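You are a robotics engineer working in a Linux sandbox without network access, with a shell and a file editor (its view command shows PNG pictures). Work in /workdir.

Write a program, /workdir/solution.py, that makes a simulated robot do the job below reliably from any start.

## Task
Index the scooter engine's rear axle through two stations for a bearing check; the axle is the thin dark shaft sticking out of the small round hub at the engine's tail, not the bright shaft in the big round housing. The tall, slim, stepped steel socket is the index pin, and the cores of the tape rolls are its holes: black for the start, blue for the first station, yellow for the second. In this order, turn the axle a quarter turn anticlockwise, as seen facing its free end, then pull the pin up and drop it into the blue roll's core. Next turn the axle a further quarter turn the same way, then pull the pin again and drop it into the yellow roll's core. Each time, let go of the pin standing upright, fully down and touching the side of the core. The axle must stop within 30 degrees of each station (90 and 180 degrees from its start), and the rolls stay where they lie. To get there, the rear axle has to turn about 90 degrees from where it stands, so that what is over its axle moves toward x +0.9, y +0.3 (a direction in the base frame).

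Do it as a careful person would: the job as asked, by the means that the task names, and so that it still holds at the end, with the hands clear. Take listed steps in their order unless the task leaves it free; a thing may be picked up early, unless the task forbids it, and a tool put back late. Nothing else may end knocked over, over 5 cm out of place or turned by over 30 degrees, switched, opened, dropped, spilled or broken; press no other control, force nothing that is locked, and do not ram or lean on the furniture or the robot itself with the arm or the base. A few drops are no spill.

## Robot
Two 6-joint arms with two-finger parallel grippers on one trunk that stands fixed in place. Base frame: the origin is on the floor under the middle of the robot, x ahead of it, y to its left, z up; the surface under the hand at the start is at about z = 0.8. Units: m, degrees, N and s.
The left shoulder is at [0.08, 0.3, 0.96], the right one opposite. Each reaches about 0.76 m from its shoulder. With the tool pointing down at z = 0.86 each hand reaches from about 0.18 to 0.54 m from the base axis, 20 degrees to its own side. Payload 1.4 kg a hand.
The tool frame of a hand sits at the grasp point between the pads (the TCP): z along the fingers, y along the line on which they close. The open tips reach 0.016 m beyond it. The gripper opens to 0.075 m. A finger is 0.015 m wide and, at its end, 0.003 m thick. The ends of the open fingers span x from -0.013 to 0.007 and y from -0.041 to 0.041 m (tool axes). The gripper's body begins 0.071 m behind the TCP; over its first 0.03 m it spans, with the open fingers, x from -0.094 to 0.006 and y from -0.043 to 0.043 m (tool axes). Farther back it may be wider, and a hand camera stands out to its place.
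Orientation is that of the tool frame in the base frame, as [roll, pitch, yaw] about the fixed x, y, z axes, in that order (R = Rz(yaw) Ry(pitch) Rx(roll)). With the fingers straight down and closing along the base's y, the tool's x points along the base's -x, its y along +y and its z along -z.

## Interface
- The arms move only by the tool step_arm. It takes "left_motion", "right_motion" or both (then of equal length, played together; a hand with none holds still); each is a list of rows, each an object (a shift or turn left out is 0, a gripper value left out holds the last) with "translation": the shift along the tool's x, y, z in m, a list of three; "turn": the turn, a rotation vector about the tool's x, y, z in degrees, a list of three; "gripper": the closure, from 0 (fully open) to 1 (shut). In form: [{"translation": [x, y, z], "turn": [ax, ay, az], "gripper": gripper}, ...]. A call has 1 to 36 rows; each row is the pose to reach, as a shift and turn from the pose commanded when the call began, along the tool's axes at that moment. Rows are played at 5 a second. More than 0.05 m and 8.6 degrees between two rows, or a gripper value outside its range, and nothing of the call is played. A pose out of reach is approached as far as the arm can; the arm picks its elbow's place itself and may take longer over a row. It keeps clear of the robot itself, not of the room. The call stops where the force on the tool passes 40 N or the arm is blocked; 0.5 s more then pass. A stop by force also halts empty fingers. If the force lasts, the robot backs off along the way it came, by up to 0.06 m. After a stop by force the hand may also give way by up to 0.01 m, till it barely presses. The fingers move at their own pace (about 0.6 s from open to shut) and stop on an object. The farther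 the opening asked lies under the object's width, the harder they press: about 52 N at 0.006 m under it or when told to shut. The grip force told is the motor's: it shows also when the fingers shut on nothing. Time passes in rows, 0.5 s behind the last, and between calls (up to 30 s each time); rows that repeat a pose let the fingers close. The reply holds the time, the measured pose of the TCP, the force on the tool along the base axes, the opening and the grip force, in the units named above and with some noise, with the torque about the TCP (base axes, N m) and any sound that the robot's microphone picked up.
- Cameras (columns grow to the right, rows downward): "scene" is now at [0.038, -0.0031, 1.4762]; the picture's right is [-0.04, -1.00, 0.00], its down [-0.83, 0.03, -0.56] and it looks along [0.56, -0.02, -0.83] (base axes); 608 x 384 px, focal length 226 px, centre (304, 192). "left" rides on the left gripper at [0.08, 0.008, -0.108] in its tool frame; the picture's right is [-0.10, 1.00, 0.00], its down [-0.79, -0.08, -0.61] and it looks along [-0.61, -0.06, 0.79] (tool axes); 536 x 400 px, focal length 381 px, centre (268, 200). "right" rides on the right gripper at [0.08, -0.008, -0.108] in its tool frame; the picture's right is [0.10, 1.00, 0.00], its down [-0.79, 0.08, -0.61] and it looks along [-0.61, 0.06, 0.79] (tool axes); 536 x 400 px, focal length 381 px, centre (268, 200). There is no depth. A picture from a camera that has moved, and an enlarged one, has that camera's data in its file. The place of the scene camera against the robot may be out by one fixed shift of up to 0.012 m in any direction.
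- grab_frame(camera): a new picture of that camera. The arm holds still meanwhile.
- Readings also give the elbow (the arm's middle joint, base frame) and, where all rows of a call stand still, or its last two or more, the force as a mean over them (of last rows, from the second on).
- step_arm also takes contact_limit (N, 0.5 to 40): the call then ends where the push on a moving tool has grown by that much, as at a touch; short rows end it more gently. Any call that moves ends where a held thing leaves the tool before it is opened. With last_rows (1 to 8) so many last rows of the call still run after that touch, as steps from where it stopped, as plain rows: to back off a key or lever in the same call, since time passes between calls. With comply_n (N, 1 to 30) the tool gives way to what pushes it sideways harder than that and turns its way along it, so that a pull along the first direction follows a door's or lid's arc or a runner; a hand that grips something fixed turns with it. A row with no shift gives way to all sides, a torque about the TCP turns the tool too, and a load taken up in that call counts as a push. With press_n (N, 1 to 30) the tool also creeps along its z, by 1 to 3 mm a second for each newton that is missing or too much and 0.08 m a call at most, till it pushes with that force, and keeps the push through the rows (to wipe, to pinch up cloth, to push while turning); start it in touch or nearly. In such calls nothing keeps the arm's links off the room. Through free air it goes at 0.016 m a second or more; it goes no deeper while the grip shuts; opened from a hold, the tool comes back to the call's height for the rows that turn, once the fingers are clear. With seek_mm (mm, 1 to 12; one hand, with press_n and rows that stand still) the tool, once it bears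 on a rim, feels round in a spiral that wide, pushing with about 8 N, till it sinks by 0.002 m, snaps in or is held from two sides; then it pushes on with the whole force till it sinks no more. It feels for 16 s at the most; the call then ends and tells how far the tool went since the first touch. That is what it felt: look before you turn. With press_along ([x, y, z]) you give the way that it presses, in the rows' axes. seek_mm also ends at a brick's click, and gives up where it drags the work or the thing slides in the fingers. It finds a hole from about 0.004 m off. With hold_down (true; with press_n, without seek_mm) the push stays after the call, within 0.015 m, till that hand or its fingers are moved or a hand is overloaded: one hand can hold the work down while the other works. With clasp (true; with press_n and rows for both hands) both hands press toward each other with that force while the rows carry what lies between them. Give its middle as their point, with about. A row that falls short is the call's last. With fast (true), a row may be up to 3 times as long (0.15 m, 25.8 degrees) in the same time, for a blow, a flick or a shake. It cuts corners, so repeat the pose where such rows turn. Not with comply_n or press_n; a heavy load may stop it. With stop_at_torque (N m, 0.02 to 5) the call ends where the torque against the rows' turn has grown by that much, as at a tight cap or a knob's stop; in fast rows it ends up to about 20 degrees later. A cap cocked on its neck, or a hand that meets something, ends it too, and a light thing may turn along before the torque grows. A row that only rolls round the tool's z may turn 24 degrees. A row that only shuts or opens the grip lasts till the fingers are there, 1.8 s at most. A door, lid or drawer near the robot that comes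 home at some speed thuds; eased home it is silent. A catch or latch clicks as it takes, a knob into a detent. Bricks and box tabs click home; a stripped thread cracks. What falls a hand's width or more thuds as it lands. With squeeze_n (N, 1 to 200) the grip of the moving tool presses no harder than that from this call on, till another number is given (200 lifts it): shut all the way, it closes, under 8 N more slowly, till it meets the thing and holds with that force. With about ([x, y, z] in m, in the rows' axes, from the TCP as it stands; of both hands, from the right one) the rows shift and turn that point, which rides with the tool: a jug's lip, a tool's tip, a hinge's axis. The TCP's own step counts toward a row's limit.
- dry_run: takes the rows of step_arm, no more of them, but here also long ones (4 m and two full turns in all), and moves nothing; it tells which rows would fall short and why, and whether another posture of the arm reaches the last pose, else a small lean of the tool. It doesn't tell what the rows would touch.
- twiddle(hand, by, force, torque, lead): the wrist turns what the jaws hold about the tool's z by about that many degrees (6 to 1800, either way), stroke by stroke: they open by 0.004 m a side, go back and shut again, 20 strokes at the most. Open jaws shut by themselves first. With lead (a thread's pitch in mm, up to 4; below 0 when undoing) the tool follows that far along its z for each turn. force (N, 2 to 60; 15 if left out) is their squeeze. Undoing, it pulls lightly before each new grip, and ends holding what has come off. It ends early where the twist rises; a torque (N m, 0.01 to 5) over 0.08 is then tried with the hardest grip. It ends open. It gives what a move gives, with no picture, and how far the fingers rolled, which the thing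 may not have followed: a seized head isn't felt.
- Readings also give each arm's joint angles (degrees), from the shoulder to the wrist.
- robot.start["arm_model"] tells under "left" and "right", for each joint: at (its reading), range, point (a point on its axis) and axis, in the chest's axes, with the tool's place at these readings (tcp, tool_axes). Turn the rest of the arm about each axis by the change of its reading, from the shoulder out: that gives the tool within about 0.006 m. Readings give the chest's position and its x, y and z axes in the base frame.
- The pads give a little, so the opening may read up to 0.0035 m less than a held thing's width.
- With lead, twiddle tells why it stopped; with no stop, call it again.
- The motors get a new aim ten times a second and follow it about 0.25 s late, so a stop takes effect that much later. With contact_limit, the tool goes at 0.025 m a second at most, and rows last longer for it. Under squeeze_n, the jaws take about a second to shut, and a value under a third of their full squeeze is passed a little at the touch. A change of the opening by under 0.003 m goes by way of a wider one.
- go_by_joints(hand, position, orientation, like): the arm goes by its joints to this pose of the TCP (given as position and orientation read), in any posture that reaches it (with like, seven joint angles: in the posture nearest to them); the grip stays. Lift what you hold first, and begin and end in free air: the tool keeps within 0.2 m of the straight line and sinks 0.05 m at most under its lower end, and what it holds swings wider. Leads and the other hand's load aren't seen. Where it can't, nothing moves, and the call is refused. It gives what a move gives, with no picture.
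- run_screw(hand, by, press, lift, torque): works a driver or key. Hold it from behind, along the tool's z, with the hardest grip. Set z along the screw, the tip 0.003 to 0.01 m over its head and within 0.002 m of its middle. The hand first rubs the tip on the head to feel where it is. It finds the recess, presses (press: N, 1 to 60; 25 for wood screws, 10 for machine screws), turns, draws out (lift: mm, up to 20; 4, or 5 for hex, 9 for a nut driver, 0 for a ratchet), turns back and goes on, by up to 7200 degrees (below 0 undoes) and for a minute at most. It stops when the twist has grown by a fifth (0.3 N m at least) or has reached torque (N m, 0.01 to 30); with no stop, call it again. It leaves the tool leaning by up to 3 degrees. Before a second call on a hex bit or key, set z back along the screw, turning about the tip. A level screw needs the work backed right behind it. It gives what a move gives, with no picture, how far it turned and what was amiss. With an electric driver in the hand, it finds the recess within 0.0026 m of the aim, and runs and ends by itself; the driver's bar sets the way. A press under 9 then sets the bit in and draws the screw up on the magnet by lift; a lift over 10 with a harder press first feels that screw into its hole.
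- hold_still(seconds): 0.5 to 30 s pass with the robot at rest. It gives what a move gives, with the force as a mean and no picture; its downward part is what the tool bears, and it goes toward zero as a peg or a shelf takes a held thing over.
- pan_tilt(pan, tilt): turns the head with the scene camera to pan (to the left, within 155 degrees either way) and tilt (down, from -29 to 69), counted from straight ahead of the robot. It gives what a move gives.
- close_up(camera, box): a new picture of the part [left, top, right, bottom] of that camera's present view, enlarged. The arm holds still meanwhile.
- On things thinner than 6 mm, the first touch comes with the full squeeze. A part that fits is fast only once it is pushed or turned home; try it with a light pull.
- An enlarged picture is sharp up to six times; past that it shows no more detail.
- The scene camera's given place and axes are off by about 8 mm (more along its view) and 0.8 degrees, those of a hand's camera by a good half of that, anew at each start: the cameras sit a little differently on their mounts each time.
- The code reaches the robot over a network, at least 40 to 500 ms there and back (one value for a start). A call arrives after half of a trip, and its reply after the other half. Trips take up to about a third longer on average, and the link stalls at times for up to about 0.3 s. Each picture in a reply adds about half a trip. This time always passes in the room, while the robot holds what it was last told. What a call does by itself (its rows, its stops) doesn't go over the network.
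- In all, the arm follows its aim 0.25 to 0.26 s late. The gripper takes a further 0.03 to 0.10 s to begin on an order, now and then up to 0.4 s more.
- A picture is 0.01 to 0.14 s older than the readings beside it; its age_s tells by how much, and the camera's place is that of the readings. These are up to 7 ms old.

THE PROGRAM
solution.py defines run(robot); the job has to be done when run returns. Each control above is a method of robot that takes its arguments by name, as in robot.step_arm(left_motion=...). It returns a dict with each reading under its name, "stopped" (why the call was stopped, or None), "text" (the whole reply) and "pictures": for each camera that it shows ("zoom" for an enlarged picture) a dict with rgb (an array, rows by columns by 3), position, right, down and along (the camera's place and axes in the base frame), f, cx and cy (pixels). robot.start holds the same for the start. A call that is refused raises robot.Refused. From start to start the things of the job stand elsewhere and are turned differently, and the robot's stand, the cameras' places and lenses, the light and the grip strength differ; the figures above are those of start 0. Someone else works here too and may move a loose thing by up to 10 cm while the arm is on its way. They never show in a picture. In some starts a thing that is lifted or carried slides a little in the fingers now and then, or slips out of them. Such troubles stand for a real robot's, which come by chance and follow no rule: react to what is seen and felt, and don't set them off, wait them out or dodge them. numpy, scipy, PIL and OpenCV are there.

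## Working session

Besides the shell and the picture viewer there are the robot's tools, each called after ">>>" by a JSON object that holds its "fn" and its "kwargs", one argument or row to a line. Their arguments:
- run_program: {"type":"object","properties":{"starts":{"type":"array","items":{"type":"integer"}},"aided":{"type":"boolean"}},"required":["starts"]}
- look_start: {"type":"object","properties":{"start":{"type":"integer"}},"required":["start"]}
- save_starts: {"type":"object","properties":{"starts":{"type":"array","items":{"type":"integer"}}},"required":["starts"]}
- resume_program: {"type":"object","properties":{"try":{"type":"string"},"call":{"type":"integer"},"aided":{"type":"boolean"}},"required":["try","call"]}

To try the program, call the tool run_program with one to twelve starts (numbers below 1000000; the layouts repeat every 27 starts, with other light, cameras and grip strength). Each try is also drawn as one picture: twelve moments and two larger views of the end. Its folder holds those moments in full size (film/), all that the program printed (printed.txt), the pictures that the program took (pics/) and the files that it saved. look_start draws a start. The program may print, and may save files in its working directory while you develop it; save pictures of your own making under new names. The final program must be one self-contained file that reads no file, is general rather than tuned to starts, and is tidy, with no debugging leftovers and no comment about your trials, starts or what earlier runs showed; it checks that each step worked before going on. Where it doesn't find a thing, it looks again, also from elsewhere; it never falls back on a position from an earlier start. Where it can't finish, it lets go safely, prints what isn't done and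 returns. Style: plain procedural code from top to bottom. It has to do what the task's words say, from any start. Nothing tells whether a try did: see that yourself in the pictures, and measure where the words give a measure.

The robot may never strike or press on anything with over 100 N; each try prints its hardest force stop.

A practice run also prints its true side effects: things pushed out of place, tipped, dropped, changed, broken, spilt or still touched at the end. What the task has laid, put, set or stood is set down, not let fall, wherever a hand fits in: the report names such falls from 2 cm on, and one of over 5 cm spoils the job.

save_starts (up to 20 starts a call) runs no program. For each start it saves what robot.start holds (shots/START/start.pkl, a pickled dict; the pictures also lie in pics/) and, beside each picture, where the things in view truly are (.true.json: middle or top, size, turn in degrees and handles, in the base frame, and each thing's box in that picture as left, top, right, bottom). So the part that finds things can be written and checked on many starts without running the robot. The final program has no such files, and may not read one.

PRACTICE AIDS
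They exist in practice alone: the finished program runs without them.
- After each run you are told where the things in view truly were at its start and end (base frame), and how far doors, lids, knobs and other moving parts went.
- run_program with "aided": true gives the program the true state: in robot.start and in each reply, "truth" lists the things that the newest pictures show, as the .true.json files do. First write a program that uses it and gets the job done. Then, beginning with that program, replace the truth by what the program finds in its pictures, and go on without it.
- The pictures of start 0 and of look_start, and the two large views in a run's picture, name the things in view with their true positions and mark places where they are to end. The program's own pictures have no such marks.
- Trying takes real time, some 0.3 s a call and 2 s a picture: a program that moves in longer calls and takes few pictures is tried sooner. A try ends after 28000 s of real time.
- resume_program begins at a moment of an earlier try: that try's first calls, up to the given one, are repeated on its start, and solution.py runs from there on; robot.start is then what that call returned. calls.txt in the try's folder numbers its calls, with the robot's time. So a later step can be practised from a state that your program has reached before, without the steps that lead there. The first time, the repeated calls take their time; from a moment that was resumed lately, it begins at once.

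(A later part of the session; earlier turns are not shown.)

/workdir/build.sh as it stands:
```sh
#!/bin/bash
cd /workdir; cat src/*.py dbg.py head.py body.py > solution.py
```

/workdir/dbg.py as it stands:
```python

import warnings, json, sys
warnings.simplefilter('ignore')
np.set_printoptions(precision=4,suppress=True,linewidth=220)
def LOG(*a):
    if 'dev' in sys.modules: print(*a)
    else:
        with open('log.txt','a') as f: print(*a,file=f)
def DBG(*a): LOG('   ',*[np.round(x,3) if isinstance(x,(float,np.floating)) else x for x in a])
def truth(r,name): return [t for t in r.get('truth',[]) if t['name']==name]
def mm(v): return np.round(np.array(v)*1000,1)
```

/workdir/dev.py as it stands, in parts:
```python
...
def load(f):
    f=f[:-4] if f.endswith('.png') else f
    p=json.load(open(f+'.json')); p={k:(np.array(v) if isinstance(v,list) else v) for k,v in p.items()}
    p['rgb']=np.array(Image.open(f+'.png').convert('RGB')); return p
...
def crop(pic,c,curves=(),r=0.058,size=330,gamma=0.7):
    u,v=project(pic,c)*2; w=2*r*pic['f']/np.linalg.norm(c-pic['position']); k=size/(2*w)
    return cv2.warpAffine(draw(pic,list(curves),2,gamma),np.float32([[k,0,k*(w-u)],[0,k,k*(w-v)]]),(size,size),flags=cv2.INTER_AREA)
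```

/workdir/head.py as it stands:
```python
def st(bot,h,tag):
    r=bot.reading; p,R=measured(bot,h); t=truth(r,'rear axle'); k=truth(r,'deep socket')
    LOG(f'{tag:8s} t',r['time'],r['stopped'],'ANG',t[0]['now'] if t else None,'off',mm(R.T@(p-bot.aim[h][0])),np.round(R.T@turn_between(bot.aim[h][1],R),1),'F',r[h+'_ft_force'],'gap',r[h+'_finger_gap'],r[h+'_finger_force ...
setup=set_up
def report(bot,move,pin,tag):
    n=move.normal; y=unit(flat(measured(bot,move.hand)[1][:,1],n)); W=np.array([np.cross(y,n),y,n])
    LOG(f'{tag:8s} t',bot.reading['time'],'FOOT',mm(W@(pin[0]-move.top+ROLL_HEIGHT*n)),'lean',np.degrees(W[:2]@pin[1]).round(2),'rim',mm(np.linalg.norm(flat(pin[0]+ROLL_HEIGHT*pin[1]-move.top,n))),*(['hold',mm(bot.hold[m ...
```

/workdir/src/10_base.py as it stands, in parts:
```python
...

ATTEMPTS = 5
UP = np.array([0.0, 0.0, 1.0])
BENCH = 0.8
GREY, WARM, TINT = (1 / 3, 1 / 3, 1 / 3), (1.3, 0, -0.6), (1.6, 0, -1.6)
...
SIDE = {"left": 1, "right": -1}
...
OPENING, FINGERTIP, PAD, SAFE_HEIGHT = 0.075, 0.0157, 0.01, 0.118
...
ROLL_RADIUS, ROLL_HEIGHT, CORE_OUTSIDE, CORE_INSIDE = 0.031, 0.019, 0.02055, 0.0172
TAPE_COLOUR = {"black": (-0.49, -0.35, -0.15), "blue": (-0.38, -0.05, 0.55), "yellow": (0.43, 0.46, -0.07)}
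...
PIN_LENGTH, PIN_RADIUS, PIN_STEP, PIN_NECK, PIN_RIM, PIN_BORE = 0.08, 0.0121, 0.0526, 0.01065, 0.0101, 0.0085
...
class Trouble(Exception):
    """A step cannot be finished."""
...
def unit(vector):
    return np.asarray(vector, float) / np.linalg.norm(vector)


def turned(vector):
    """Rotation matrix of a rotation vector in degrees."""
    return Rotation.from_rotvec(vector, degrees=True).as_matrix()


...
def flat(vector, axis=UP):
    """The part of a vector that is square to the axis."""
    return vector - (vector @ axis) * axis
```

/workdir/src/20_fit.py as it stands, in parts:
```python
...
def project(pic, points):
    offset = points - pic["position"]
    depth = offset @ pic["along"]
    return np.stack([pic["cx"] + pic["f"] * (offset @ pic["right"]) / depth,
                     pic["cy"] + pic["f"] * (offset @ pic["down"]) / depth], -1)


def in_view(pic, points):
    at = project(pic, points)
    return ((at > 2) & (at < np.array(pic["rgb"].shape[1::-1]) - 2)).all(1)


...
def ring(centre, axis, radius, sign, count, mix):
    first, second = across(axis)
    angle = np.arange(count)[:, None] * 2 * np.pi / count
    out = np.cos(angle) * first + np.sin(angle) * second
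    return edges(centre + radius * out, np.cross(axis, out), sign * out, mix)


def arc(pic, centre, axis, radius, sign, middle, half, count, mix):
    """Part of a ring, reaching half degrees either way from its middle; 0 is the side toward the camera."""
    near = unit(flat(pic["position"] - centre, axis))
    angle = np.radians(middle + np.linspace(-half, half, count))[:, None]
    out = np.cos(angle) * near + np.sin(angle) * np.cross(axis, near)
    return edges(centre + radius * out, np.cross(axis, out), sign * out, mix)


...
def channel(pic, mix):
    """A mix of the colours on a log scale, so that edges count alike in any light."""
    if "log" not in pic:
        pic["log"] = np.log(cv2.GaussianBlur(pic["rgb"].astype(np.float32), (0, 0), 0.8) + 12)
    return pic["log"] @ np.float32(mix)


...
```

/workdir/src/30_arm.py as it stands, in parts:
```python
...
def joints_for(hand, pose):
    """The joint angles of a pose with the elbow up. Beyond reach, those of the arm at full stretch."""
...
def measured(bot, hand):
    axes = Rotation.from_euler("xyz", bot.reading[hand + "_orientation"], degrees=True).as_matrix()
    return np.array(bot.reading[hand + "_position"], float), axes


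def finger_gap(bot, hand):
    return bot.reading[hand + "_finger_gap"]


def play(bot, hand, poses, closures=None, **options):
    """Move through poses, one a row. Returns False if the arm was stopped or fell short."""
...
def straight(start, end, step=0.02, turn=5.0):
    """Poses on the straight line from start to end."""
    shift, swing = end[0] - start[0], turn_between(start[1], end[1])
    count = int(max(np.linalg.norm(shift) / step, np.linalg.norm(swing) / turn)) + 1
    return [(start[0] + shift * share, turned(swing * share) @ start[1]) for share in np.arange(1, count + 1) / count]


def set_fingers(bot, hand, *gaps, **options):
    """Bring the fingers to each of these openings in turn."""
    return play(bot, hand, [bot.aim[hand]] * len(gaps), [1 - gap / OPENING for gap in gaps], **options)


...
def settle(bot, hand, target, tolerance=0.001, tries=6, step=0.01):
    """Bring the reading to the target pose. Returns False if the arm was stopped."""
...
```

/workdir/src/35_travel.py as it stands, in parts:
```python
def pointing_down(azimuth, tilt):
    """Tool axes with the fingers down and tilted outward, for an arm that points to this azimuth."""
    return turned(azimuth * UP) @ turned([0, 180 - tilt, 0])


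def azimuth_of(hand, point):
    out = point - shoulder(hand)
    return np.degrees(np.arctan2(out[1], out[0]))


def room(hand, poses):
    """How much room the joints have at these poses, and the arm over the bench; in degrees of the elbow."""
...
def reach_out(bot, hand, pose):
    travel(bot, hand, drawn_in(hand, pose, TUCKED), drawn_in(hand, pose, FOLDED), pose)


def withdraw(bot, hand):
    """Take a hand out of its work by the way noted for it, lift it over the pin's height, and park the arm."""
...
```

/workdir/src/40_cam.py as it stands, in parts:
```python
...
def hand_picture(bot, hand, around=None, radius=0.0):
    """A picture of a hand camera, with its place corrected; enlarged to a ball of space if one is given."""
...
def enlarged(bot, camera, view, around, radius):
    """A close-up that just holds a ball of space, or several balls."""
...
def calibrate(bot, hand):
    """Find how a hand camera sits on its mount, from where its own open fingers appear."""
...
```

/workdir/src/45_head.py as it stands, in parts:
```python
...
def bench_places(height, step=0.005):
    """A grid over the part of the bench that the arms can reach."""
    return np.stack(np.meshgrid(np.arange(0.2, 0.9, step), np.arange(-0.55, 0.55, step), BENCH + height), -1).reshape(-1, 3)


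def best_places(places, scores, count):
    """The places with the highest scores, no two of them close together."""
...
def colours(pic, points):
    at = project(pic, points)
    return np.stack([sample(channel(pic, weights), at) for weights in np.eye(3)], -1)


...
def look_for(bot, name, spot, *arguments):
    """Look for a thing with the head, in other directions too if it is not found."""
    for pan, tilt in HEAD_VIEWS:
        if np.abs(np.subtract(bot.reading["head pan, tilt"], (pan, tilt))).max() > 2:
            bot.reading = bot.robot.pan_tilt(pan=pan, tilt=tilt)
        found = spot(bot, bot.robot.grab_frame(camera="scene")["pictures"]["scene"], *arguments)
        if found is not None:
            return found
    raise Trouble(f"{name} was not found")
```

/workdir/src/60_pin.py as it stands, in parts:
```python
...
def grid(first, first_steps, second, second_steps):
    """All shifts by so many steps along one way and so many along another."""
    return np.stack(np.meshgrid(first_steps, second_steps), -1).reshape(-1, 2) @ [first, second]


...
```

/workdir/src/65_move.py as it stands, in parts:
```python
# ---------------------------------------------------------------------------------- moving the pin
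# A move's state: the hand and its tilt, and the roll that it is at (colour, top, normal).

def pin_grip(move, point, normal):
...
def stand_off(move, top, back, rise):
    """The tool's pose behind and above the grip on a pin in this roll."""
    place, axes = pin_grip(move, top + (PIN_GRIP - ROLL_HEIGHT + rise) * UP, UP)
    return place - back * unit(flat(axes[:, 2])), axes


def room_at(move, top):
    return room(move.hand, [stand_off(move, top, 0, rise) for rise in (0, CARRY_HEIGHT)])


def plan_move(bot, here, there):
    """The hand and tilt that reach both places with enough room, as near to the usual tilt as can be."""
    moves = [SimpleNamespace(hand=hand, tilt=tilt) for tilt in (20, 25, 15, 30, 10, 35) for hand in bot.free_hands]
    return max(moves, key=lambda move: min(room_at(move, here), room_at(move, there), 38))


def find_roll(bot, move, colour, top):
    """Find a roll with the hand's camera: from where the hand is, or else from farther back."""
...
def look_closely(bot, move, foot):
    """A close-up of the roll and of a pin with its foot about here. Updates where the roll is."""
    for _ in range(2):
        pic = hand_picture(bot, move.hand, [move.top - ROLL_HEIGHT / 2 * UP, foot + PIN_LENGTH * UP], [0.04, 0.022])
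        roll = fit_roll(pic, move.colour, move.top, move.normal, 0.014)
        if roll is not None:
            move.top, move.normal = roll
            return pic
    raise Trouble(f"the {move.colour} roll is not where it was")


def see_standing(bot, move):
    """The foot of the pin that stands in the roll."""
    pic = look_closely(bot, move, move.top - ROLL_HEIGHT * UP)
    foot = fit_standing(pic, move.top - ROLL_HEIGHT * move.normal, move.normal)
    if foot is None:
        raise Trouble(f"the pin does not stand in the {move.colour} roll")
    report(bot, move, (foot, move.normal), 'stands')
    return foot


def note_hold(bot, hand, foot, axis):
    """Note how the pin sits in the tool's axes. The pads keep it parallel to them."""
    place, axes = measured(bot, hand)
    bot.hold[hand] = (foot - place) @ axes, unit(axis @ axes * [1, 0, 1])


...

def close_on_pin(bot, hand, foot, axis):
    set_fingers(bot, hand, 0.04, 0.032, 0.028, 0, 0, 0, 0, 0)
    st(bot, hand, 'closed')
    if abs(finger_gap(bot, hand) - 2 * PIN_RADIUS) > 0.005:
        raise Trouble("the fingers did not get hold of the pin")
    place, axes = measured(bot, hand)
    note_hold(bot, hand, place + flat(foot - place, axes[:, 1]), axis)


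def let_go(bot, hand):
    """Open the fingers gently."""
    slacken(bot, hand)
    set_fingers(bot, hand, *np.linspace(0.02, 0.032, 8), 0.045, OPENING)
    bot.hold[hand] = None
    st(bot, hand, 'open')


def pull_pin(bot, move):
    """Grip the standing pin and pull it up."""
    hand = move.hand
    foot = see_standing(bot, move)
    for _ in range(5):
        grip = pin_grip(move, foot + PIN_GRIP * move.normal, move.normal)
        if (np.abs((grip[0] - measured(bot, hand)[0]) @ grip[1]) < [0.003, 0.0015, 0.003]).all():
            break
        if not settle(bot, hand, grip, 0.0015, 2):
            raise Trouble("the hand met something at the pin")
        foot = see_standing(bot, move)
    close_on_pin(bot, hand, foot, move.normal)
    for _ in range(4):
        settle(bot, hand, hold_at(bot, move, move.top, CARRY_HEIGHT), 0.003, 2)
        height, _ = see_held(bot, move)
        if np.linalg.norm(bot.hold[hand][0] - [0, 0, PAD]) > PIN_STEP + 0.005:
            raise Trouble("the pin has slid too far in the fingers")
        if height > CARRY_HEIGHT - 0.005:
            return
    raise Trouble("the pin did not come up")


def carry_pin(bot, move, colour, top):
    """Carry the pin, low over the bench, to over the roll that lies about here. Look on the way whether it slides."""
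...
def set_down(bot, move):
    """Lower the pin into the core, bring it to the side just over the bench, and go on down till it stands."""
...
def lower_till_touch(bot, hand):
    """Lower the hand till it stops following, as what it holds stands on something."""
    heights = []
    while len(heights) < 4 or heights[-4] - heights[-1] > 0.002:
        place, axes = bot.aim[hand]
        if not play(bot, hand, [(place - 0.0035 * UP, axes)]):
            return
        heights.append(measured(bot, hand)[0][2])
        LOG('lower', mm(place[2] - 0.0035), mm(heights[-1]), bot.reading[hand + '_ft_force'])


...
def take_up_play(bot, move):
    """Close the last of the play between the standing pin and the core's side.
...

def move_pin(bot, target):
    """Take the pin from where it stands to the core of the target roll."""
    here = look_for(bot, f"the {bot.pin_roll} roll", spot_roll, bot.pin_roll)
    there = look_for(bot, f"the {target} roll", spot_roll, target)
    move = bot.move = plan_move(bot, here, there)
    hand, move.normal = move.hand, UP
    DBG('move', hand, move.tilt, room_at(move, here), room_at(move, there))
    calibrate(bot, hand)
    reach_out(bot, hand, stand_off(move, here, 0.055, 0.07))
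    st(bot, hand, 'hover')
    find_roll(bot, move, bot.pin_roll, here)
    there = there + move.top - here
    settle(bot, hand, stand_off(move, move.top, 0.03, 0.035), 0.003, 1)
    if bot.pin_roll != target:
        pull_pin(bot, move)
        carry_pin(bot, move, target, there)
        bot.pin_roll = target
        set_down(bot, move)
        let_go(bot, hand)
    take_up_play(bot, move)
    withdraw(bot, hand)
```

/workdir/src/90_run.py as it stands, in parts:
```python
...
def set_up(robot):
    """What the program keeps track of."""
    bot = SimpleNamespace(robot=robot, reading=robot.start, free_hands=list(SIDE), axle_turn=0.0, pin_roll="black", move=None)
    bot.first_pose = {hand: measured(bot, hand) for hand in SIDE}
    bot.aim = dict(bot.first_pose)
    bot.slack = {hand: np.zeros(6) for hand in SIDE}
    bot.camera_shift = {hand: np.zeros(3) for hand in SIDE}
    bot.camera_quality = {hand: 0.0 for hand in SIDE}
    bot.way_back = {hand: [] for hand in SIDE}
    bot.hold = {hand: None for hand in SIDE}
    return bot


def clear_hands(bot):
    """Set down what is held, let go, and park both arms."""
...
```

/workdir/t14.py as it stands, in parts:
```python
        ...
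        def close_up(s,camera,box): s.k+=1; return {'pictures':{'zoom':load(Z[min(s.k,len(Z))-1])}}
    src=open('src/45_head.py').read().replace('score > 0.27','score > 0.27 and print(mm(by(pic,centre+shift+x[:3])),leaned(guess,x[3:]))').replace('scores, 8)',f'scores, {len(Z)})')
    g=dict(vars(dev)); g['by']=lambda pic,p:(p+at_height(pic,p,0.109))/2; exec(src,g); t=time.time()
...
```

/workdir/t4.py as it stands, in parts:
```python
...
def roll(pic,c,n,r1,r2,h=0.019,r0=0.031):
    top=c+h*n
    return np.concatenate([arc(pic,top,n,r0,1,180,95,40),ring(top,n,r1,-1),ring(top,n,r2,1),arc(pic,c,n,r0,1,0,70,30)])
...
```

```bash
cd /workdir; cat > src/70_fallen.py <<'EOF'
# ---------------------------------------------------------------------------------- seeing a dropped pin
# Its edges are bright or dark as the light falls, so only their directions count.

def line_directions(pic, blur, rolls):
    """The direction of a picture's lines, but for those of the rolls, as complex numbers of twice that angle."""
    down, right = np.gradient(np.stack([channel(pic, weights) for weights in np.eye(3)], -1), axis=(0, 1))
    real, imaginary, energy = (cv2.GaussianBlur(each.sum(-1), (0, 0), blur)
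                               for each in (down ** 2 - right ** 2, -2 * right * down, down ** 2 + right ** 2))
    scale = energy + cv2.GaussianBlur(energy, (0, 0), 2 * blur + 2) + 2 * np.median(energy)
    for top in rolls:
        for depth, radius in ((0, ROLL_RADIUS), (0, CORE_OUTSIDE), (0, CORE_INSIDE), (ROLL_HEIGHT, ROLL_RADIUS)):
            at = project(pic, arc(pic, top - depth * UP, UP, radius, 1, 0, 90 if depth else 180, 60, GREY)[:, 0])
            cv2.polylines(scale, [at.astype(np.int32)], False, 1e6, 4)
    return np.pad(((real + 1j * imaginary) / scale)[1:-1, 1:-1], 1)


def pin_lines():
    """Short lines on a pin along z that is seen from x: their middles, their weighted spans, and which end must face the camera."""
    lines = []
    for angle in (-90, -50, -17, 17, 50, 90):
        out, span = turned(angle * UP)[:, 0], 0.006 if abs(angle) == 90 else 0.0012
        lines += [[*(height * UP + (PIN_RADIUS if height < PIN_STEP else PIN_NECK) * out), *(span * UP), 0]
                  for height in (0.004, 0.011, 0.021, 0.028, 0.035, 0.042, 0.049, 0.058, 0.064, 0.07, 0.076)]
    for height, radius, middle, end in ((0, PIN_RADIUS, 0, 0), (0.016, PIN_RADIUS, 0, 0), (0.053, 0.0117, 0, 0), (PIN_LENGTH, PIN_RIM, 0, 0),
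                                        (0, PIN_RADIUS, 180, -1), (0, 0.006, 0, -1), (0, 0.006, 180, -1),
                                        (PIN_LENGTH, PIN_RIM, 180, 1), (PIN_LENGTH, PIN_BORE, 0, 1), (PIN_LENGTH, PIN_BORE, 180, 1)):
        for axes in turned((middle + np.linspace(-60, 60, 7))[:, None] * UP):
            lines.append([*(height * UP + radius * axes[:, 0]), *((0.2 if end else 0.6) * radius * axes[:, 1]), end])
    lines = np.array(lines)
    return lines[:, :3] - PIN_LENGTH / 2 * UP, lines[:, 3:6], lines[:, 6]


def pin_scores(pic, field, middles, axes):
    """How well the pin shows in each of many poses: both its lengthwise lines and its rings have to."""
    points, spans, ends = pin_lines()
    sight = pic["position"] - middles
    side = unit(np.cross(axes, sight))
    frames = np.stack([np.cross(side, axes), side, axes], 1)
    at, ahead = (project(pic, middles[:, None] + each @ frames) for each in (points, points + 0.01 * spans))
    along = (ahead - at) @ [1, 1j]
    length = np.abs(along) * np.linalg.norm(sight, axis=1, keepdims=True) / (0.01 * pic["f"])
    length *= (ends == 0) | (ends * (sight * axes).sum(1, keepdims=True) > PIN_LENGTH / 2)
    u, v = np.clip(at, 0, np.array(field.shape[::-1]) - 1).astype(int).transpose(2, 0, 1)
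    evidence = (field[v, u] * along.conj() / along).real * length
    lengthwise = spans[:, 2] > 0
    return np.minimum(*(evidence[:, part].sum(1) / (length[:, part].sum(1) + doubt) for part, doubt in ((lengthwise, 0.06), (~lengthwise, 0.1))))


def on_bench(pic, middles, axes):
    """The middles of pins, moved along the line of sight till the pins touch the bench."""
    height = PIN_LENGTH / 2 * np.abs(axes[:, 2:]) + PIN_RADIUS * np.linalg.norm(axes[:, :2], axis=1, keepdims=True)
    sight = middles - pic["position"]
    return pic["position"] + sight * (BENCH + height - pic["position"][2]) / sight[:, 2:]


def fit_loose(pic, middles, axes, rolls=(), rests=False):
    """The pin's score, foot and axis: the best of a crowd of guesses, of which the better ones are varied ever more finely."""
    pixels = pic["f"] / np.linalg.norm(middles[0] - pic["position"])
    for size in np.geomspace(0.002, 0.0004, 10):
        field = line_directions(pic, max(size * pixels, 0.7), rolls)
        if rests:
            middles = on_bench(pic, middles, axes)
        scores = np.concatenate([pin_scores(pic, field, middles[k:k + 2000], axes[k:k + 2000]) for k in range(0, len(axes), 2000)])
        best = np.argsort(-scores)[:max(len(axes) // 40, 40)]
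        score, middle, axis = scores[best[0]], middles[best[0]], axes[best[0]]
        best = np.repeat(best, 20 if len(best) > 40 else 40)
        along_sight = CHANCE.normal(0, 2 * size, (len(best), 1)) * unit(middle - pic["position"])
        middles = CHANCE.normal(middles[best] + along_sight, 0.6 * size)
        axes = unit(CHANCE.normal(axes[best], 25 * size))
    return score, middle - PIN_LENGTH / 2 * axis, axis


def spot_pin(bot, view, rolls):
    """The pin's foot and axis as the head camera sees them, at a roll or where the bench has changed; or None."""
    places = bench_places(PIN_RADIUS)
    around = (places[:, None] + ring(np.zeros(3), UP, 0.01, 1, 8, GREY)[:, 0]).reshape(-1, 3)
    change = colours(view, around) - colours(bot.first_view, around)
    change = np.linalg.norm(change - np.median(change, axis=0), axis=1) * in_view(view, around) * in_view(bot.first_view, around)
    fits = []
    for place in best_places(places, change.reshape(len(places), -1).mean(1), 8) + rolls:
        axes = CHANCE.normal(size=(60000, 3))
        axes[:, 2] = np.abs(axes[:, 2]) * CHANCE.choice([0, 1, 1, 30], len(axes))
        middles = place + CHANCE.uniform(-0.04, 0.04, axes.shape)
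        pic = enlarged(bot, "scene", view, place, 0.08)
        fits.append(fit_loose(pic, middles, unit(axes), rolls, rests=True))
        DBG('spot pin', mm(place), fits[-1][0], mm(fits[-1][1]), fits[-1][2])
    score, foot, axis = max(fits, key=lambda found: found[0])
    return (foot, axis) if score > 0.13 else None


def see_loose(bot, hand, foot, axis, spread):
    """The foot and axis of a dropped pin that is about here, as the hand sees them."""
    middle = foot + PIN_LENGTH / 2 * axis
    for _ in range(3):
        pic = hand_picture(bot, hand, middle, PIN_LENGTH / 2 + 3 * spread)
        score, *seen = fit_loose(pic, CHANCE.normal(middle, spread, (40000, 3)), unit(CHANCE.normal(axis, 0.08, (40000, 3))))
        DBG('loose', score, mm(seen[0]), seen[1], mm(seen[0] - foot))
        if score > 0.13 and seen[1] @ axis > 0.95:
            return seen
        spread += 0.006
    raise Trouble("the hand did not find the dropped pin")


EOF
cat > src/75_rescue.py <<'EOF'
# ---------------------------------------------------------------------------------- standing a fallen pin up
# A plan has the hand, the tool's azimuth and tilt, the pin's lean toward that azimuth, the height of the pads on the pin,
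# and the azimuth and lean with which the pin is set down again.

def pads_at(point, azimuth, tilt):
    axes = pointing_down(azimuth, tilt)
    return point - PAD * axes[:, 2], axes


def from_rolls(points, rolls):
    """How far each point is from the side of the nearest roll, seen from above."""
    return np.linalg.norm(points[:, None, :2] - np.array(rolls)[:, :2], axis=-1).min(1) - ROLL_RADIUS


def lean_of(axis, near):
    """A pin's azimuth, within 90 degrees of near, and its lean toward that azimuth."""
    half_turns, off = divmod(np.degrees(np.arctan2(axis[1], axis[0])) - near + 90, 180)
    return near + off - 90, np.degrees(np.arccos(axis[2])) * (-1) ** half_turns


def righting(plan, start, end, count):
    """The tool's poses that turn the lifted pin, just over the rolls, while the pads go from over start to over end."""
    poses = []
    for point, azimuth, lean in zip(*(np.linspace(*ends, count) for ends in
                                      ((start, end), (plan.azimuth, plan.end_azimuth), (plan.lean, plan.end_lean)))):
        height = 0.028 + plan.height * np.cos(np.radians(lean)) + PIN_RADIUS * abs(np.sin(np.radians(lean)))
        poses.append(pads_at(np.r_[point[:2], BENCH + height], azimuth, plan.tilt + plan.lean - lean))
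    return poses


def plan_righting(bot, foot, axis, end, rolls):
    """The plan with most room. If the wrist cannot stand the pin up as it lies, it is first laid across the arm's way."""
    plans = []
    for hand in bot.free_hands:
        out = azimuth_of(hand, foot)
        for near in (out - 60, out + 60):
            azimuth, lean = lean_of(axis, near)
            ways = [(tilt, 0.066, turn, 0, 0) for tilt in range(-32, 41, 8) for turn in range(-90, 91, 30) if abs(tilt + lean) < 61]
            ways += [(0, height, turn, lean, 30) for height in (0.02, 0.04, 0.066) for turn in (-90, 90)]
            for tilt, height, turn, end_lean, penalty in ways:
                plan = SimpleNamespace(hand=hand, azimuth=azimuth, tilt=tilt, lean=lean, height=height, end_azimuth=out + turn, end_lean=end_lean)
                point = foot + height * axis
                grip = pads_at(point, azimuth, tilt)
                fingers = point + grid(grip[1][:, 0], [-0.008, 0.008], grip[1][:, 1], [-0.024, 0.024])
                clear = max(from_rolls(fingers, rolls).min(), point[2] - BENCH - 0.03)
                plan.room = min(room(hand, [grip] + righting(plan, point, end, 3)), 40 + 2000 * min(clear, 0.003))
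                plans.append((plan.room - penalty, plan))
    return max(plans, key=lambda each: each[0])[1]


def stand_up(bot, foot, axis, rolls):
    """Take up a pin that lies or leans, turn it and set it down on the bench beside where it was."""
    places = foot + PIN_LENGTH / 2 * axis + ring(np.zeros(3), UP, 0.05, 1, 24, GREY)[:, 0]
    end = places[np.argmax(np.minimum(from_rolls(places, rolls), 0.045) - 0.2 * np.abs(places[:, 0] - np.mean(rolls, axis=0)[0]))]
    plan = plan_righting(bot, foot, axis, end, rolls)
    DBG('plan', plan, mm(end))
    if plan.room < 5:
        raise Trouble("the pin has fallen where no hand can take it")
    hand, shift = plan.hand, end - foot - plan.height * axis
    calibrate(bot, hand)
    reach_out(bot, hand, pads_at(foot + plan.height * axis + 0.08 * UP, plan.azimuth, 0))
    for spread, rise in ((0.013, 0.035), (0.005, 0.0)):
        foot, axis = see_loose(bot, hand, foot, axis, spread)
        set_fingers(bot, hand, 0.044, 0.044)
        if not settle(bot, hand, pads_at(foot + plan.height * axis + rise * UP, lean_of(axis, plan.azimuth)[0], plan.tilt), 0.002, 3):
            raise Trouble("the hand met something at the fallen pin")
        st(bot, hand, 'near'); hand_picture(bot, hand)
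    close_on_pin(bot, hand)
    point = foot + plan.height * axis
    way = righting(plan, point, point + shift, 40)
    play(bot, hand, straight(bot.aim[hand], way[0], 0.008) + way[1:])
    st(bot, hand, 'righted'); bot.robot.grab_frame(camera='scene')
    lower_till_touch(bot, hand)
    let_go(bot, hand)
    withdraw(bot, hand)


def find_pin(bot):
    """Look for the pin and stand it up if it has fallen over. Returns the colour of its roll, if it is in one, and the place."""
    for _ in range(4):
        rolls = {colour: look_for(bot, f"the {colour} roll", spot_roll, colour) for colour in TAPE_COLOUR}
        foot, axis = look_for(bot, "the pin", spot_pin, list(rolls.values()))
        DBG('found', mm(foot), axis, mm(list(rolls.values()))); st(bot, 'left', 'found')
        if axis[2] > 0.92:
            top = foot + PIN_LENGTH / 2 * flat(axis) + flat(UP) + (BENCH + ROLL_HEIGHT - foot[2]) * UP
            colour = min(rolls, key=lambda name: np.linalg.norm(rolls[name] - top))
            return (colour, rolls[colour]) if np.linalg.norm(rolls[colour] - top) < 0.012 else (None, top)
        stand_up(bot, foot, axis, list(rolls.values()))
    raise Trouble("the pin does not stay upright")


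EOF
python - <<'EOF'
s=open('src/75_rescue.py').read()
s=s.replace("top = foot + PIN_LENGTH / 2 * flat(axis) + flat(UP) + (BENCH + ROLL_HEIGHT - foot[2]) * UP","top = flat(foot + PIN_LENGTH / 2 * axis) + (BENCH + ROLL_HEIGHT) * UP")
open('src/75_rescue.py','w').write(s)
s=open('src/10_base.py').read()
s=s.replace("return np.asarray(vector, float) / np.linalg.norm(vector)","return np.asarray(vector, float) / np.linalg.norm(vector, axis=-1, keepdims=True)")
s=s.replace("ATTEMPTS = 5\n","ATTEMPTS = 5\nCHANCE = np.random.default_rng(0)\n")
open('src/10_base.py','w').write(s)
s=open('src/45_head.py').read()
s=s.replace('''        found = spot(bot, bot.robot.grab_frame(camera="scene")["pictures"]["scene"], *arguments)
''','''        view = dict(bot.robot.grab_frame(camera="scene")["pictures"]["scene"])
        bot.first_view = bot.first_view or view
        found = spot(bot, view, *arguments)
''')
open('src/45_head.py','w').write(s)
s=open('src/90_run.py').read()
s=s.replace('pin_roll="black", move=None)','pin_roll="black", move=None, first_view=None)')
open('src/90_run.py','w').write(s)

s=open('src/65_move.py').read()
s=s.replace("# A move's state: the hand and its tilt, and the roll that it is at (colour, top, normal).",
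"# A move's state: the hand and its tilt, and the roll that it is at (colour, top, normal).\n# For a pin that stands outside the cores the colour is None, and top is where a roll round it would have its top.")
s=s.replace('''    for _ in range(2):
        pic = hand_picture(bot, move.hand, [move.top - ROLL_HEIGHT / 2 * UP, foot + PIN_LENGTH * UP], [0.04, 0.022])
''','''    for _ in range(2):
        pic = hand_picture(bot, move.hand, [move.top - ROLL_HEIGHT / 2 * UP, foot + PIN_LENGTH * UP], [0.04, 0.022])
        if move.colour is None:
            return pic
''')
s=s.replace('''def see_standing(bot, move):
    """The foot of the pin that stands in the roll."""
''','''def see_standing(bot, move, spread=0.004):
    """The foot of the standing pin."""
    if move.colour is None:
        foot, move.normal = see_loose(bot, move.hand, move.top - ROLL_HEIGHT * move.normal, move.normal, spread)
        move.top = foot + ROLL_HEIGHT * move.normal
        return foot
''')
s=s.replace('''def close_on_pin(bot, hand, foot, axis):''','''def close_on_pin(bot, hand):''')
s=s.replace('''    if abs(finger_gap(bot, hand) - 2 * PIN_RADIUS) > 0.005:
        raise Trouble("the fingers did not get hold of the pin")
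    place, axes = measured(bot, hand)
    note_hold(bot, hand, place + flat(foot - place, axes[:, 1]), axis)
''','''    if abs(finger_gap(bot, hand) - PIN_RADIUS - PIN_NECK) > 0.006:
        raise Trouble("the fingers did not get hold of the pin")
''')
s=s.replace('''    close_on_pin(bot, hand, foot, move.normal)
''','''    close_on_pin(bot, hand)
    place, axes = measured(bot, hand)
    note_hold(bot, hand, place + flat(foot - place, axes[:, 1]), move.normal)
''')
s=s.replace('''    while len(heights) < 4 or heights[-4] - heights[-1] > 0.002:
''','''    while finger_gap(bot, hand) > PIN_NECK and (len(heights) < 4 or heights[-4] - heights[-1] > 0.002):
''')
i=s.index('def move_pin')
s=s[:i]+'''def move_pin(bot, target):
    """Take the pin from where it stands to the core of the target roll."""
    source, bot.pin_roll = bot.pin_roll, None
    source, here = (source, look_for(bot, f"the {source} roll", spot_roll, source)) if source else find_pin(bot)
    there = look_for(bot, f"the {target} roll", spot_roll, target)
    move = bot.move = plan_move(bot, here, there)
    hand, move.colour, move.top, move.normal = move.hand, source, here, UP
    DBG('move', hand, move.tilt, room_at(move, here), room_at(move, there))
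    calibrate(bot, hand)
    reach_out(bot, hand, stand_off(move, here, 0.055, 0.07))
    st(bot, hand, 'hover')
    if source:
        find_roll(bot, move, source, here)
    else:
        see_standing(bot, move, 0.013)
    there = there + move.top - here
    settle(bot, hand, stand_off(move, move.top, 0.03, 0.035), 0.003, 1)
    if source != target:
        pull_pin(bot, move)
        carry_pin(bot, move, target, there)
        set_down(bot, move)
        let_go(bot, hand)
    take_up_play(bot, move)
    bot.pin_roll = target
    withdraw(bot, hand)


'''
open('src/65_move.py','w').write(s)
EOF
cat > body_resume.py <<'EOF'
def run(robot):
    for h in SIDE: robot.start.setdefault('pictures',{})[h]=robot.grab_frame(camera=h)['pictures'][h]
    bot=set_up(robot); bot.pin_roll=None
    import glob; from PIL import Image
    print(robot.start['time'])
    f=REF[round(robot.start['time'],1)]; p=json.load(open(f+'.json')); p={k:(np.array(v) if isinstance(v,list) else v) for k,v in p.items()}; p['rgb']=np.array(Image.open(f+'.png').convert('RGB')); bot.first_view=p
    hub=look_for(bot,'axle',spot_hub); bot.free_hands=['left','right'] if hub[0][1]<-0.16 else ['left']
    try: move_pin(bot,'blue')
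    except Trouble as t: print('TROUBLE',t); LOG('TROUBLE',t); clear_hands(bot)
    robot.grab_frame(camera='scene')
class R_(dict):
    def __missing__(s,t): return s[min(s,key=lambda k:abs(k-t))]
REF=R_({t:f'/workdir/runs/024_start{s}/pics/009_scene' for t,s in ((70.5,112),(63.8,113),(65.3,114),(52.5,115),(73.1,116),(74.8,117))})
EOF
cp body_resume.py body.py; ./build.sh
cat > t39.py <<'EOF'
from dev import *
rolls=[np.array([0.45,0.05,0.819]),np.array([0.345,-0.037,0.819]),np.array([0.378,-0.164,0.819])]
bot=SimpleNamespace(free_hands=['left','right'])
for az in range(0,360,40):
    t=time.time(); a=turned(az*UP)[:,0]; f=np.array([0.42,-0.07,0.812])-0.04*a
    p=plan_righting(bot,f,a,np.array([0.42,-0.07,0.812]),rolls); print(az,{k:(round(float(v),3) if k!='hand' else v) for k,v in vars(p).items()},round(time.time()-t,1))
EOF
python t39.py; grep -n "free_hands" src/55_axle.py
```

```text
0 {'hand': 'right', 'azimuth': 0.0, 'tilt': 0.0, 'lean': 90.0, 'height': 0.02, 'end_azimuth': -54.293, 'end_lean': 90.0, 'room': 46.0} 0.1
40 {'hand': 'right', 'azimuth': 40.0, 'tilt': 0.0, 'lean': 90.0, 'height': 0.02, 'end_azimuth': 121.81, 'end_lean': 90.0, 'room': 45.964} 0.1
80 {'hand': 'right', 'azimuth': 80.0, 'tilt': 0.0, 'lean': 90.0, 'height': 0.02, 'end_azimuth': 118.364, 'end_lean': 90.0, 'room': 46.0} 0.1
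120 {'hand': 'right', 'azimuth': 120.0, 'tilt': -32.0, 'lean': 90.0, 'height': 0.066, 'end_azimuth': -32.792, 'end_lean': 0.0, 'room': 25.99} 0.1
160 {'hand': 'right', 'azimuth': -20.0, 'tilt': 0.0, 'lean': -90.0, 'height': 0.066, 'end_azimuth': -61.45, 'end_lean': -90.0, 'room': 46.0} 0.1
200 {'hand': 'right', 'azimuth': 20.0, 'tilt': 0.0, 'lean': -90.0, 'height': 0.066, 'end_azimuth': -58.496, 'end_lean': -90.0, 'room': 46.0} 0.2
240 {'hand': 'right', 'azimuth': 60.0, 'tilt': 0.0, 'lean': -90.0, 'height': 0.066, 'end_azimuth': 124.854, 'end_lean': -90.0, 'room': 46.0} 0.2
280 {'hand': 'right', 'azimuth': -80.0, 'tilt': -32.0, 'lean': 90.0, 'height': 0.066, 'end_azimuth': 97.345, 'end_lean': 0.0, 'room': 46.0} 0.1
320 {'hand': 'right', 'azimuth': -40.0, 'tilt': 0.0, 'lean': 90.0, 'height': 0.02, 'end_azimuth': -52.174, 'end_lean': 90.0, 'room': 46.0} 0.1
68:    bot.free_hands = [hand for hand in SIDE if (bot.first_pose[hand][0] - hub[0]) @ hub[1] > -0.03]
69:    if not bot.free_hands:
71:    hand, first, slant = plan_strokes(*hub, bot.free_hands)
```

```bash
cd /workdir; cat > t40.py <<'EOF'
from dev import *
h='right'; p=np.array([0.396,-0.079,0.812]); out=azimuth_of(h,p); print(out)
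for tilt in (32,40):
  for turn in (-105,-90,-75,-60,60,75,90,105):
    plan=SimpleNamespace(hand=h,azimuth=20,tilt=tilt,lean=-90,height=0.066,end_azimuth=out+turn,end_lean=0)
    P=[pads_at(p,20,tilt)]+righting(plan,p,p,3)
    print(tilt,turn,[round(room(h,[x])) for x in P],joints_for(h,P[-1]).round(),joints_for(h,P[-2]).round())
EOF
python t40.py
```

```text
33.33444311652185
32 -105 [50, 53, 14, 52] [ 8. 43. 93. 60. 33. 72.] [24. 46. 63. 79. 80. 49.]
32 -90 [50, 53, 8, -3] [10. 57. 68. 87. 39. 51.] [25. 49. 59. 82. 81. 43.]
32 -75 [50, 53, 2, -57] [ 13.  76.  33. 115.  46.  37.] [26. 51. 54. 85. 82. 36.]
32 -60 [50, 53, -4, -114] [ 16.  83.  20. 127.  55.  26.] [27. 54. 50. 88. 83. 30.]
32 60 [50, 53, -12, -114] [ 50.  83.  20. 127. 125. -26.] [ 37.  58.  42.  92.  94. -19.]
32 75 [50, 53, -8, -57] [ 54.  76.  33. 115. 134. -37.] [ 38.  56.  46.  90.  96. -25.]
32 90 [50, 53, -3, -3] [ 57.  57.  68.  87. 141. -51.] [ 40.  53.  51.  87.  97. -31.]
32 105 [50, 53, 3, 52] [ 58.  43.  93.  60. 147. -72.] [ 41.  51.  55.  84.  98. -38.]
40 -105 [41, 43, 29, 56] [10. 39. 94. 58. 41. 77.] [27. 40. 72. 72. 86. 52.]
40 -90 [41, 43, 26, 10] [11. 51. 72. 81. 45. 58.] [27. 42. 69. 73. 86. 46.]
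40 -75 [41, 43, 23, -35] [ 14.  67.  44. 104.  51.  43.] [28. 43. 66. 75. 87. 39.]
40 -60 [41, 43, 20, -92] [ 17.  80.  20. 121.  58.  32.] [29. 44. 64. 76. 87. 32.]
40 60 [41, 43, 16, -92] [ 50.  80.  20. 121. 122. -32.] [ 36.  46.  60.  78.  92. -20.]
40 75 [41, 43, 18, -35] [ 53.  67.  44. 104. 129. -43.] [ 37.  45.  62.  77.  92. -27.]
40 90 [41, 43, 21, 10] [ 55.  51.  72.  81. 135. -58.] [ 38.  44.  64.  76.  93. -34.]
40 105 [41, 43, 23, 56] [ 57.  39.  94.  58. 139. -77.] [ 39.  43.  67.  74.  93. -40.]
```

```bash
cd /workdir; python - <<'EOF'
s=open('src/75_rescue.py').read()
s=s.replace("ways = [(tilt, 0.066, turn, 0, 0) for tilt in range(-32, 41, 8) for turn in range(-90, 91, 30) if abs(tilt + lean) < 61]","ways = [(tilt, 0.066, turn, 0, 1.0) for tilt in range(-32, 41, 8) for turn in range(-120, 121, 15) if abs(tilt + lean) < 61]")
s=s.replace("(0, height, turn, lean, 30)","(0, height, turn, lean, 0.25)").replace("end_lean, penalty in ways","end_lean, worth in ways").replace("(plan.room - penalty, plan)","(worth * plan.room, plan)")
s=s.replace("righting(plan, point, end, 3)","righting(plan, point, end, 5)")
open('src/75_rescue.py','w').write(s)
EOF
python t39.py; ./build.sh
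```

```text
0 {'hand': 'right', 'azimuth': 0.0, 'tilt': 0.0, 'lean': 90.0, 'height': 0.02, 'end_azimuth': -54.293, 'end_lean': 90.0, 'room': 46.0} 0.2
40 {'hand': 'right', 'azimuth': 40.0, 'tilt': 0.0, 'lean': 90.0, 'height': 0.02, 'end_azimuth': 121.81, 'end_lean': 90.0, 'room': 45.741} 0.3
80 {'hand': 'right', 'azimuth': 80.0, 'tilt': 0.0, 'lean': 90.0, 'height': 0.02, 'end_azimuth': 118.364, 'end_lean': 90.0, 'room': 46.0} 0.3
120 {'hand': 'right', 'azimuth': -60.0, 'tilt': 32.0, 'lean': -90.0, 'height': 0.066, 'end_azimuth': -77.792, 'end_lean': 0.0, 'room': 28.091} 0.3
160 {'hand': 'right', 'azimuth': -20.0, 'tilt': 40.0, 'lean': -90.0, 'height': 0.066, 'end_azimuth': -76.45, 'end_lean': 0.0, 'room': 34.242} 0.3
200 {'hand': 'right', 'azimuth': 20.0, 'tilt': 40.0, 'lean': -90.0, 'height': 0.066, 'end_azimuth': -88.496, 'end_lean': 0.0, 'room': 28.243} 0.4
240 {'hand': 'right', 'azimuth': 60.0, 'tilt': 40.0, 'lean': -90.0, 'height': 0.066, 'end_azimuth': 154.854, 'end_lean': 0.0, 'room': 28.204} 0.3
280 {'hand': 'right', 'azimuth': -80.0, 'tilt': -32.0, 'lean': 90.0, 'height': 0.066, 'end_azimuth': -7.655, 'end_lean': 0.0, 'room': 44.469} 0.2
320 {'hand': 'right', 'azimuth': -40.0, 'tilt': 0.0, 'lean': 90.0, 'height': 0.02, 'end_azimuth': -52.174, 'end_lean': 90.0, 'room': 46.0} 0.2
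```

>>> {"fn": "resume_program", "kwargs": {
  "try": "024_start113",
  "call": 46,
  "aided": true
}}

```text
start 113: the program ran to its end; ended at 299 s after 137 calls; force stops 0; side effects: none; picture: runs/026_start113/film.png
truly, at the start (base frame, m): rear axle middle [0.708, -0.237, 0.909], turned to 0.0 degrees (shut 0.0, open 360.0); deep socket middle [0.4, 0.1, 0.84], turned -90.0 degrees; insulating tape middle [0.356, -0.01, 0.809], turned -53.0 degrees; insulating tape middle [0.291, -0.122, 0.809], turned 176.0 degrees; grey hose middle [0.534, -0.158, 0.844]; centre stand middle [0.362, -0.406, 0.905], turned to -0.0 degrees (shut 85.0, open 0.0); gearbox cover middle [0.547, 0.389, 0.807], turned -86.0 degrees; insulating tape middle [0.4, 0.1, 0.809], turned -90.0 degrees; grease brush middle [0.58, 0.19, 0.808], turned 2.0 degrees; water pump pliers middle [0.581, -0.384, 0.809], turned -90.0 degrees; piston middle [0.62, 0.24, 0.823], turned -70.0 degrees; pliers handle middle [0.578, -0.368, 0.81], turned to -0.0 degrees (shut -3.0, open 28.0); carburettor float bowl middle [0.65, 0.32, 0.813], turned -78.0 degrees; scooter engine middle [0.581, -0.426, 1.034], turned -161.0 degrees; battery pack middle [0.6, 0.5, 0.822], turned -90.0 degrees; crankcase bolt middle [0.452, -0.357, 1.145], turned -161.0 degrees
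truly, at the end (base frame, m): rear axle middle [0.708, -0.237, 0.909], turned to 0.0 degrees (shut 0.0, open 360.0); deep socket middle [0.359, -0.005, 0.84], turned -74.0 degrees; insulating tape middle [0.356, -0.009, 0.809], turned -53.0 degrees; insulating tape middle [0.291, -0.122, 0.809], turned 176.0 degrees; centre stand middle [0.362, -0.406, 0.905], turned to -0.0 degrees (shut 85.0, open 0.0); crankcase bolt middle [0.406, -0.383, 1.082], turned -161.0 degrees; engine spark plug middle [0.354, -0.446, 1.173], turned to 0.0 degrees (shut 0.0, open 360.0); lighter flint wheel middle [0.276, -0.587, 0.865], turned to -0.0 degrees (shut 0.0, open 360.0); lighter gas key middle [0.271, -0.589, 0.859], slid to -0.0 (shut 0.0, open 0.003); crankshaft middle [0.464, -0.328, 1.063], turned to 0.0 degrees (shut 0.0, open 360.0); lighter middle [0.279, -0.587, 0.834], turned -165.0 degrees; crankcase bolt middle [0.452, -0.357, 1.145], turned -161.0 degrees; crankcase bolt middle [0.505, -0.341, 1.102], turned -161.0 degrees; crankcase bolt middle [0.489, -0.346, 1.154], turned -161.0 degrees; long string of old sealant middle [0.454, -0.403, 0.802]; crankcase bolt middle [0.485, -0.382, 1.182], turned -161.0 degrees
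truly, parts that move: rear axle turns from 0 (shut) to 360 (open) degrees: 0 at the start, 0 to 0 on the way, 0 at the end; centre stand turns from 85 (shut) to 0 (open) degrees: -0 at the start, -0 to -0 on the way, -0 at the end; pliers handle turns from -3 (shut) to 28 (open) degrees: -0 at the start, -0 to -0 on the way, -0 at the end; engine spark plug turns from 0 (shut) to 360 (open) degrees: 0 at the start, 0 to 0 on the way, 0 at the end; clear box lid turns from 0 (shut) to 170 (open) degrees: 69 at the start, 69 to 69 on the way, 69 at the end; ultrasonic cleaner start button slides from 0 (shut) to 3 (open) mm: -0 at the start, -0 to -0 on the way, -0 at the end; crankshaft turns from 0 (shut) to 360 (open) degrees: 0 at the start, 0 to 0 on the way, 0 at the end; lighter flint wheel turns from 0 (shut) to 360 (open) degrees: -0 at the start, -0 to -0 on the way, -0 at the end
63.8
```

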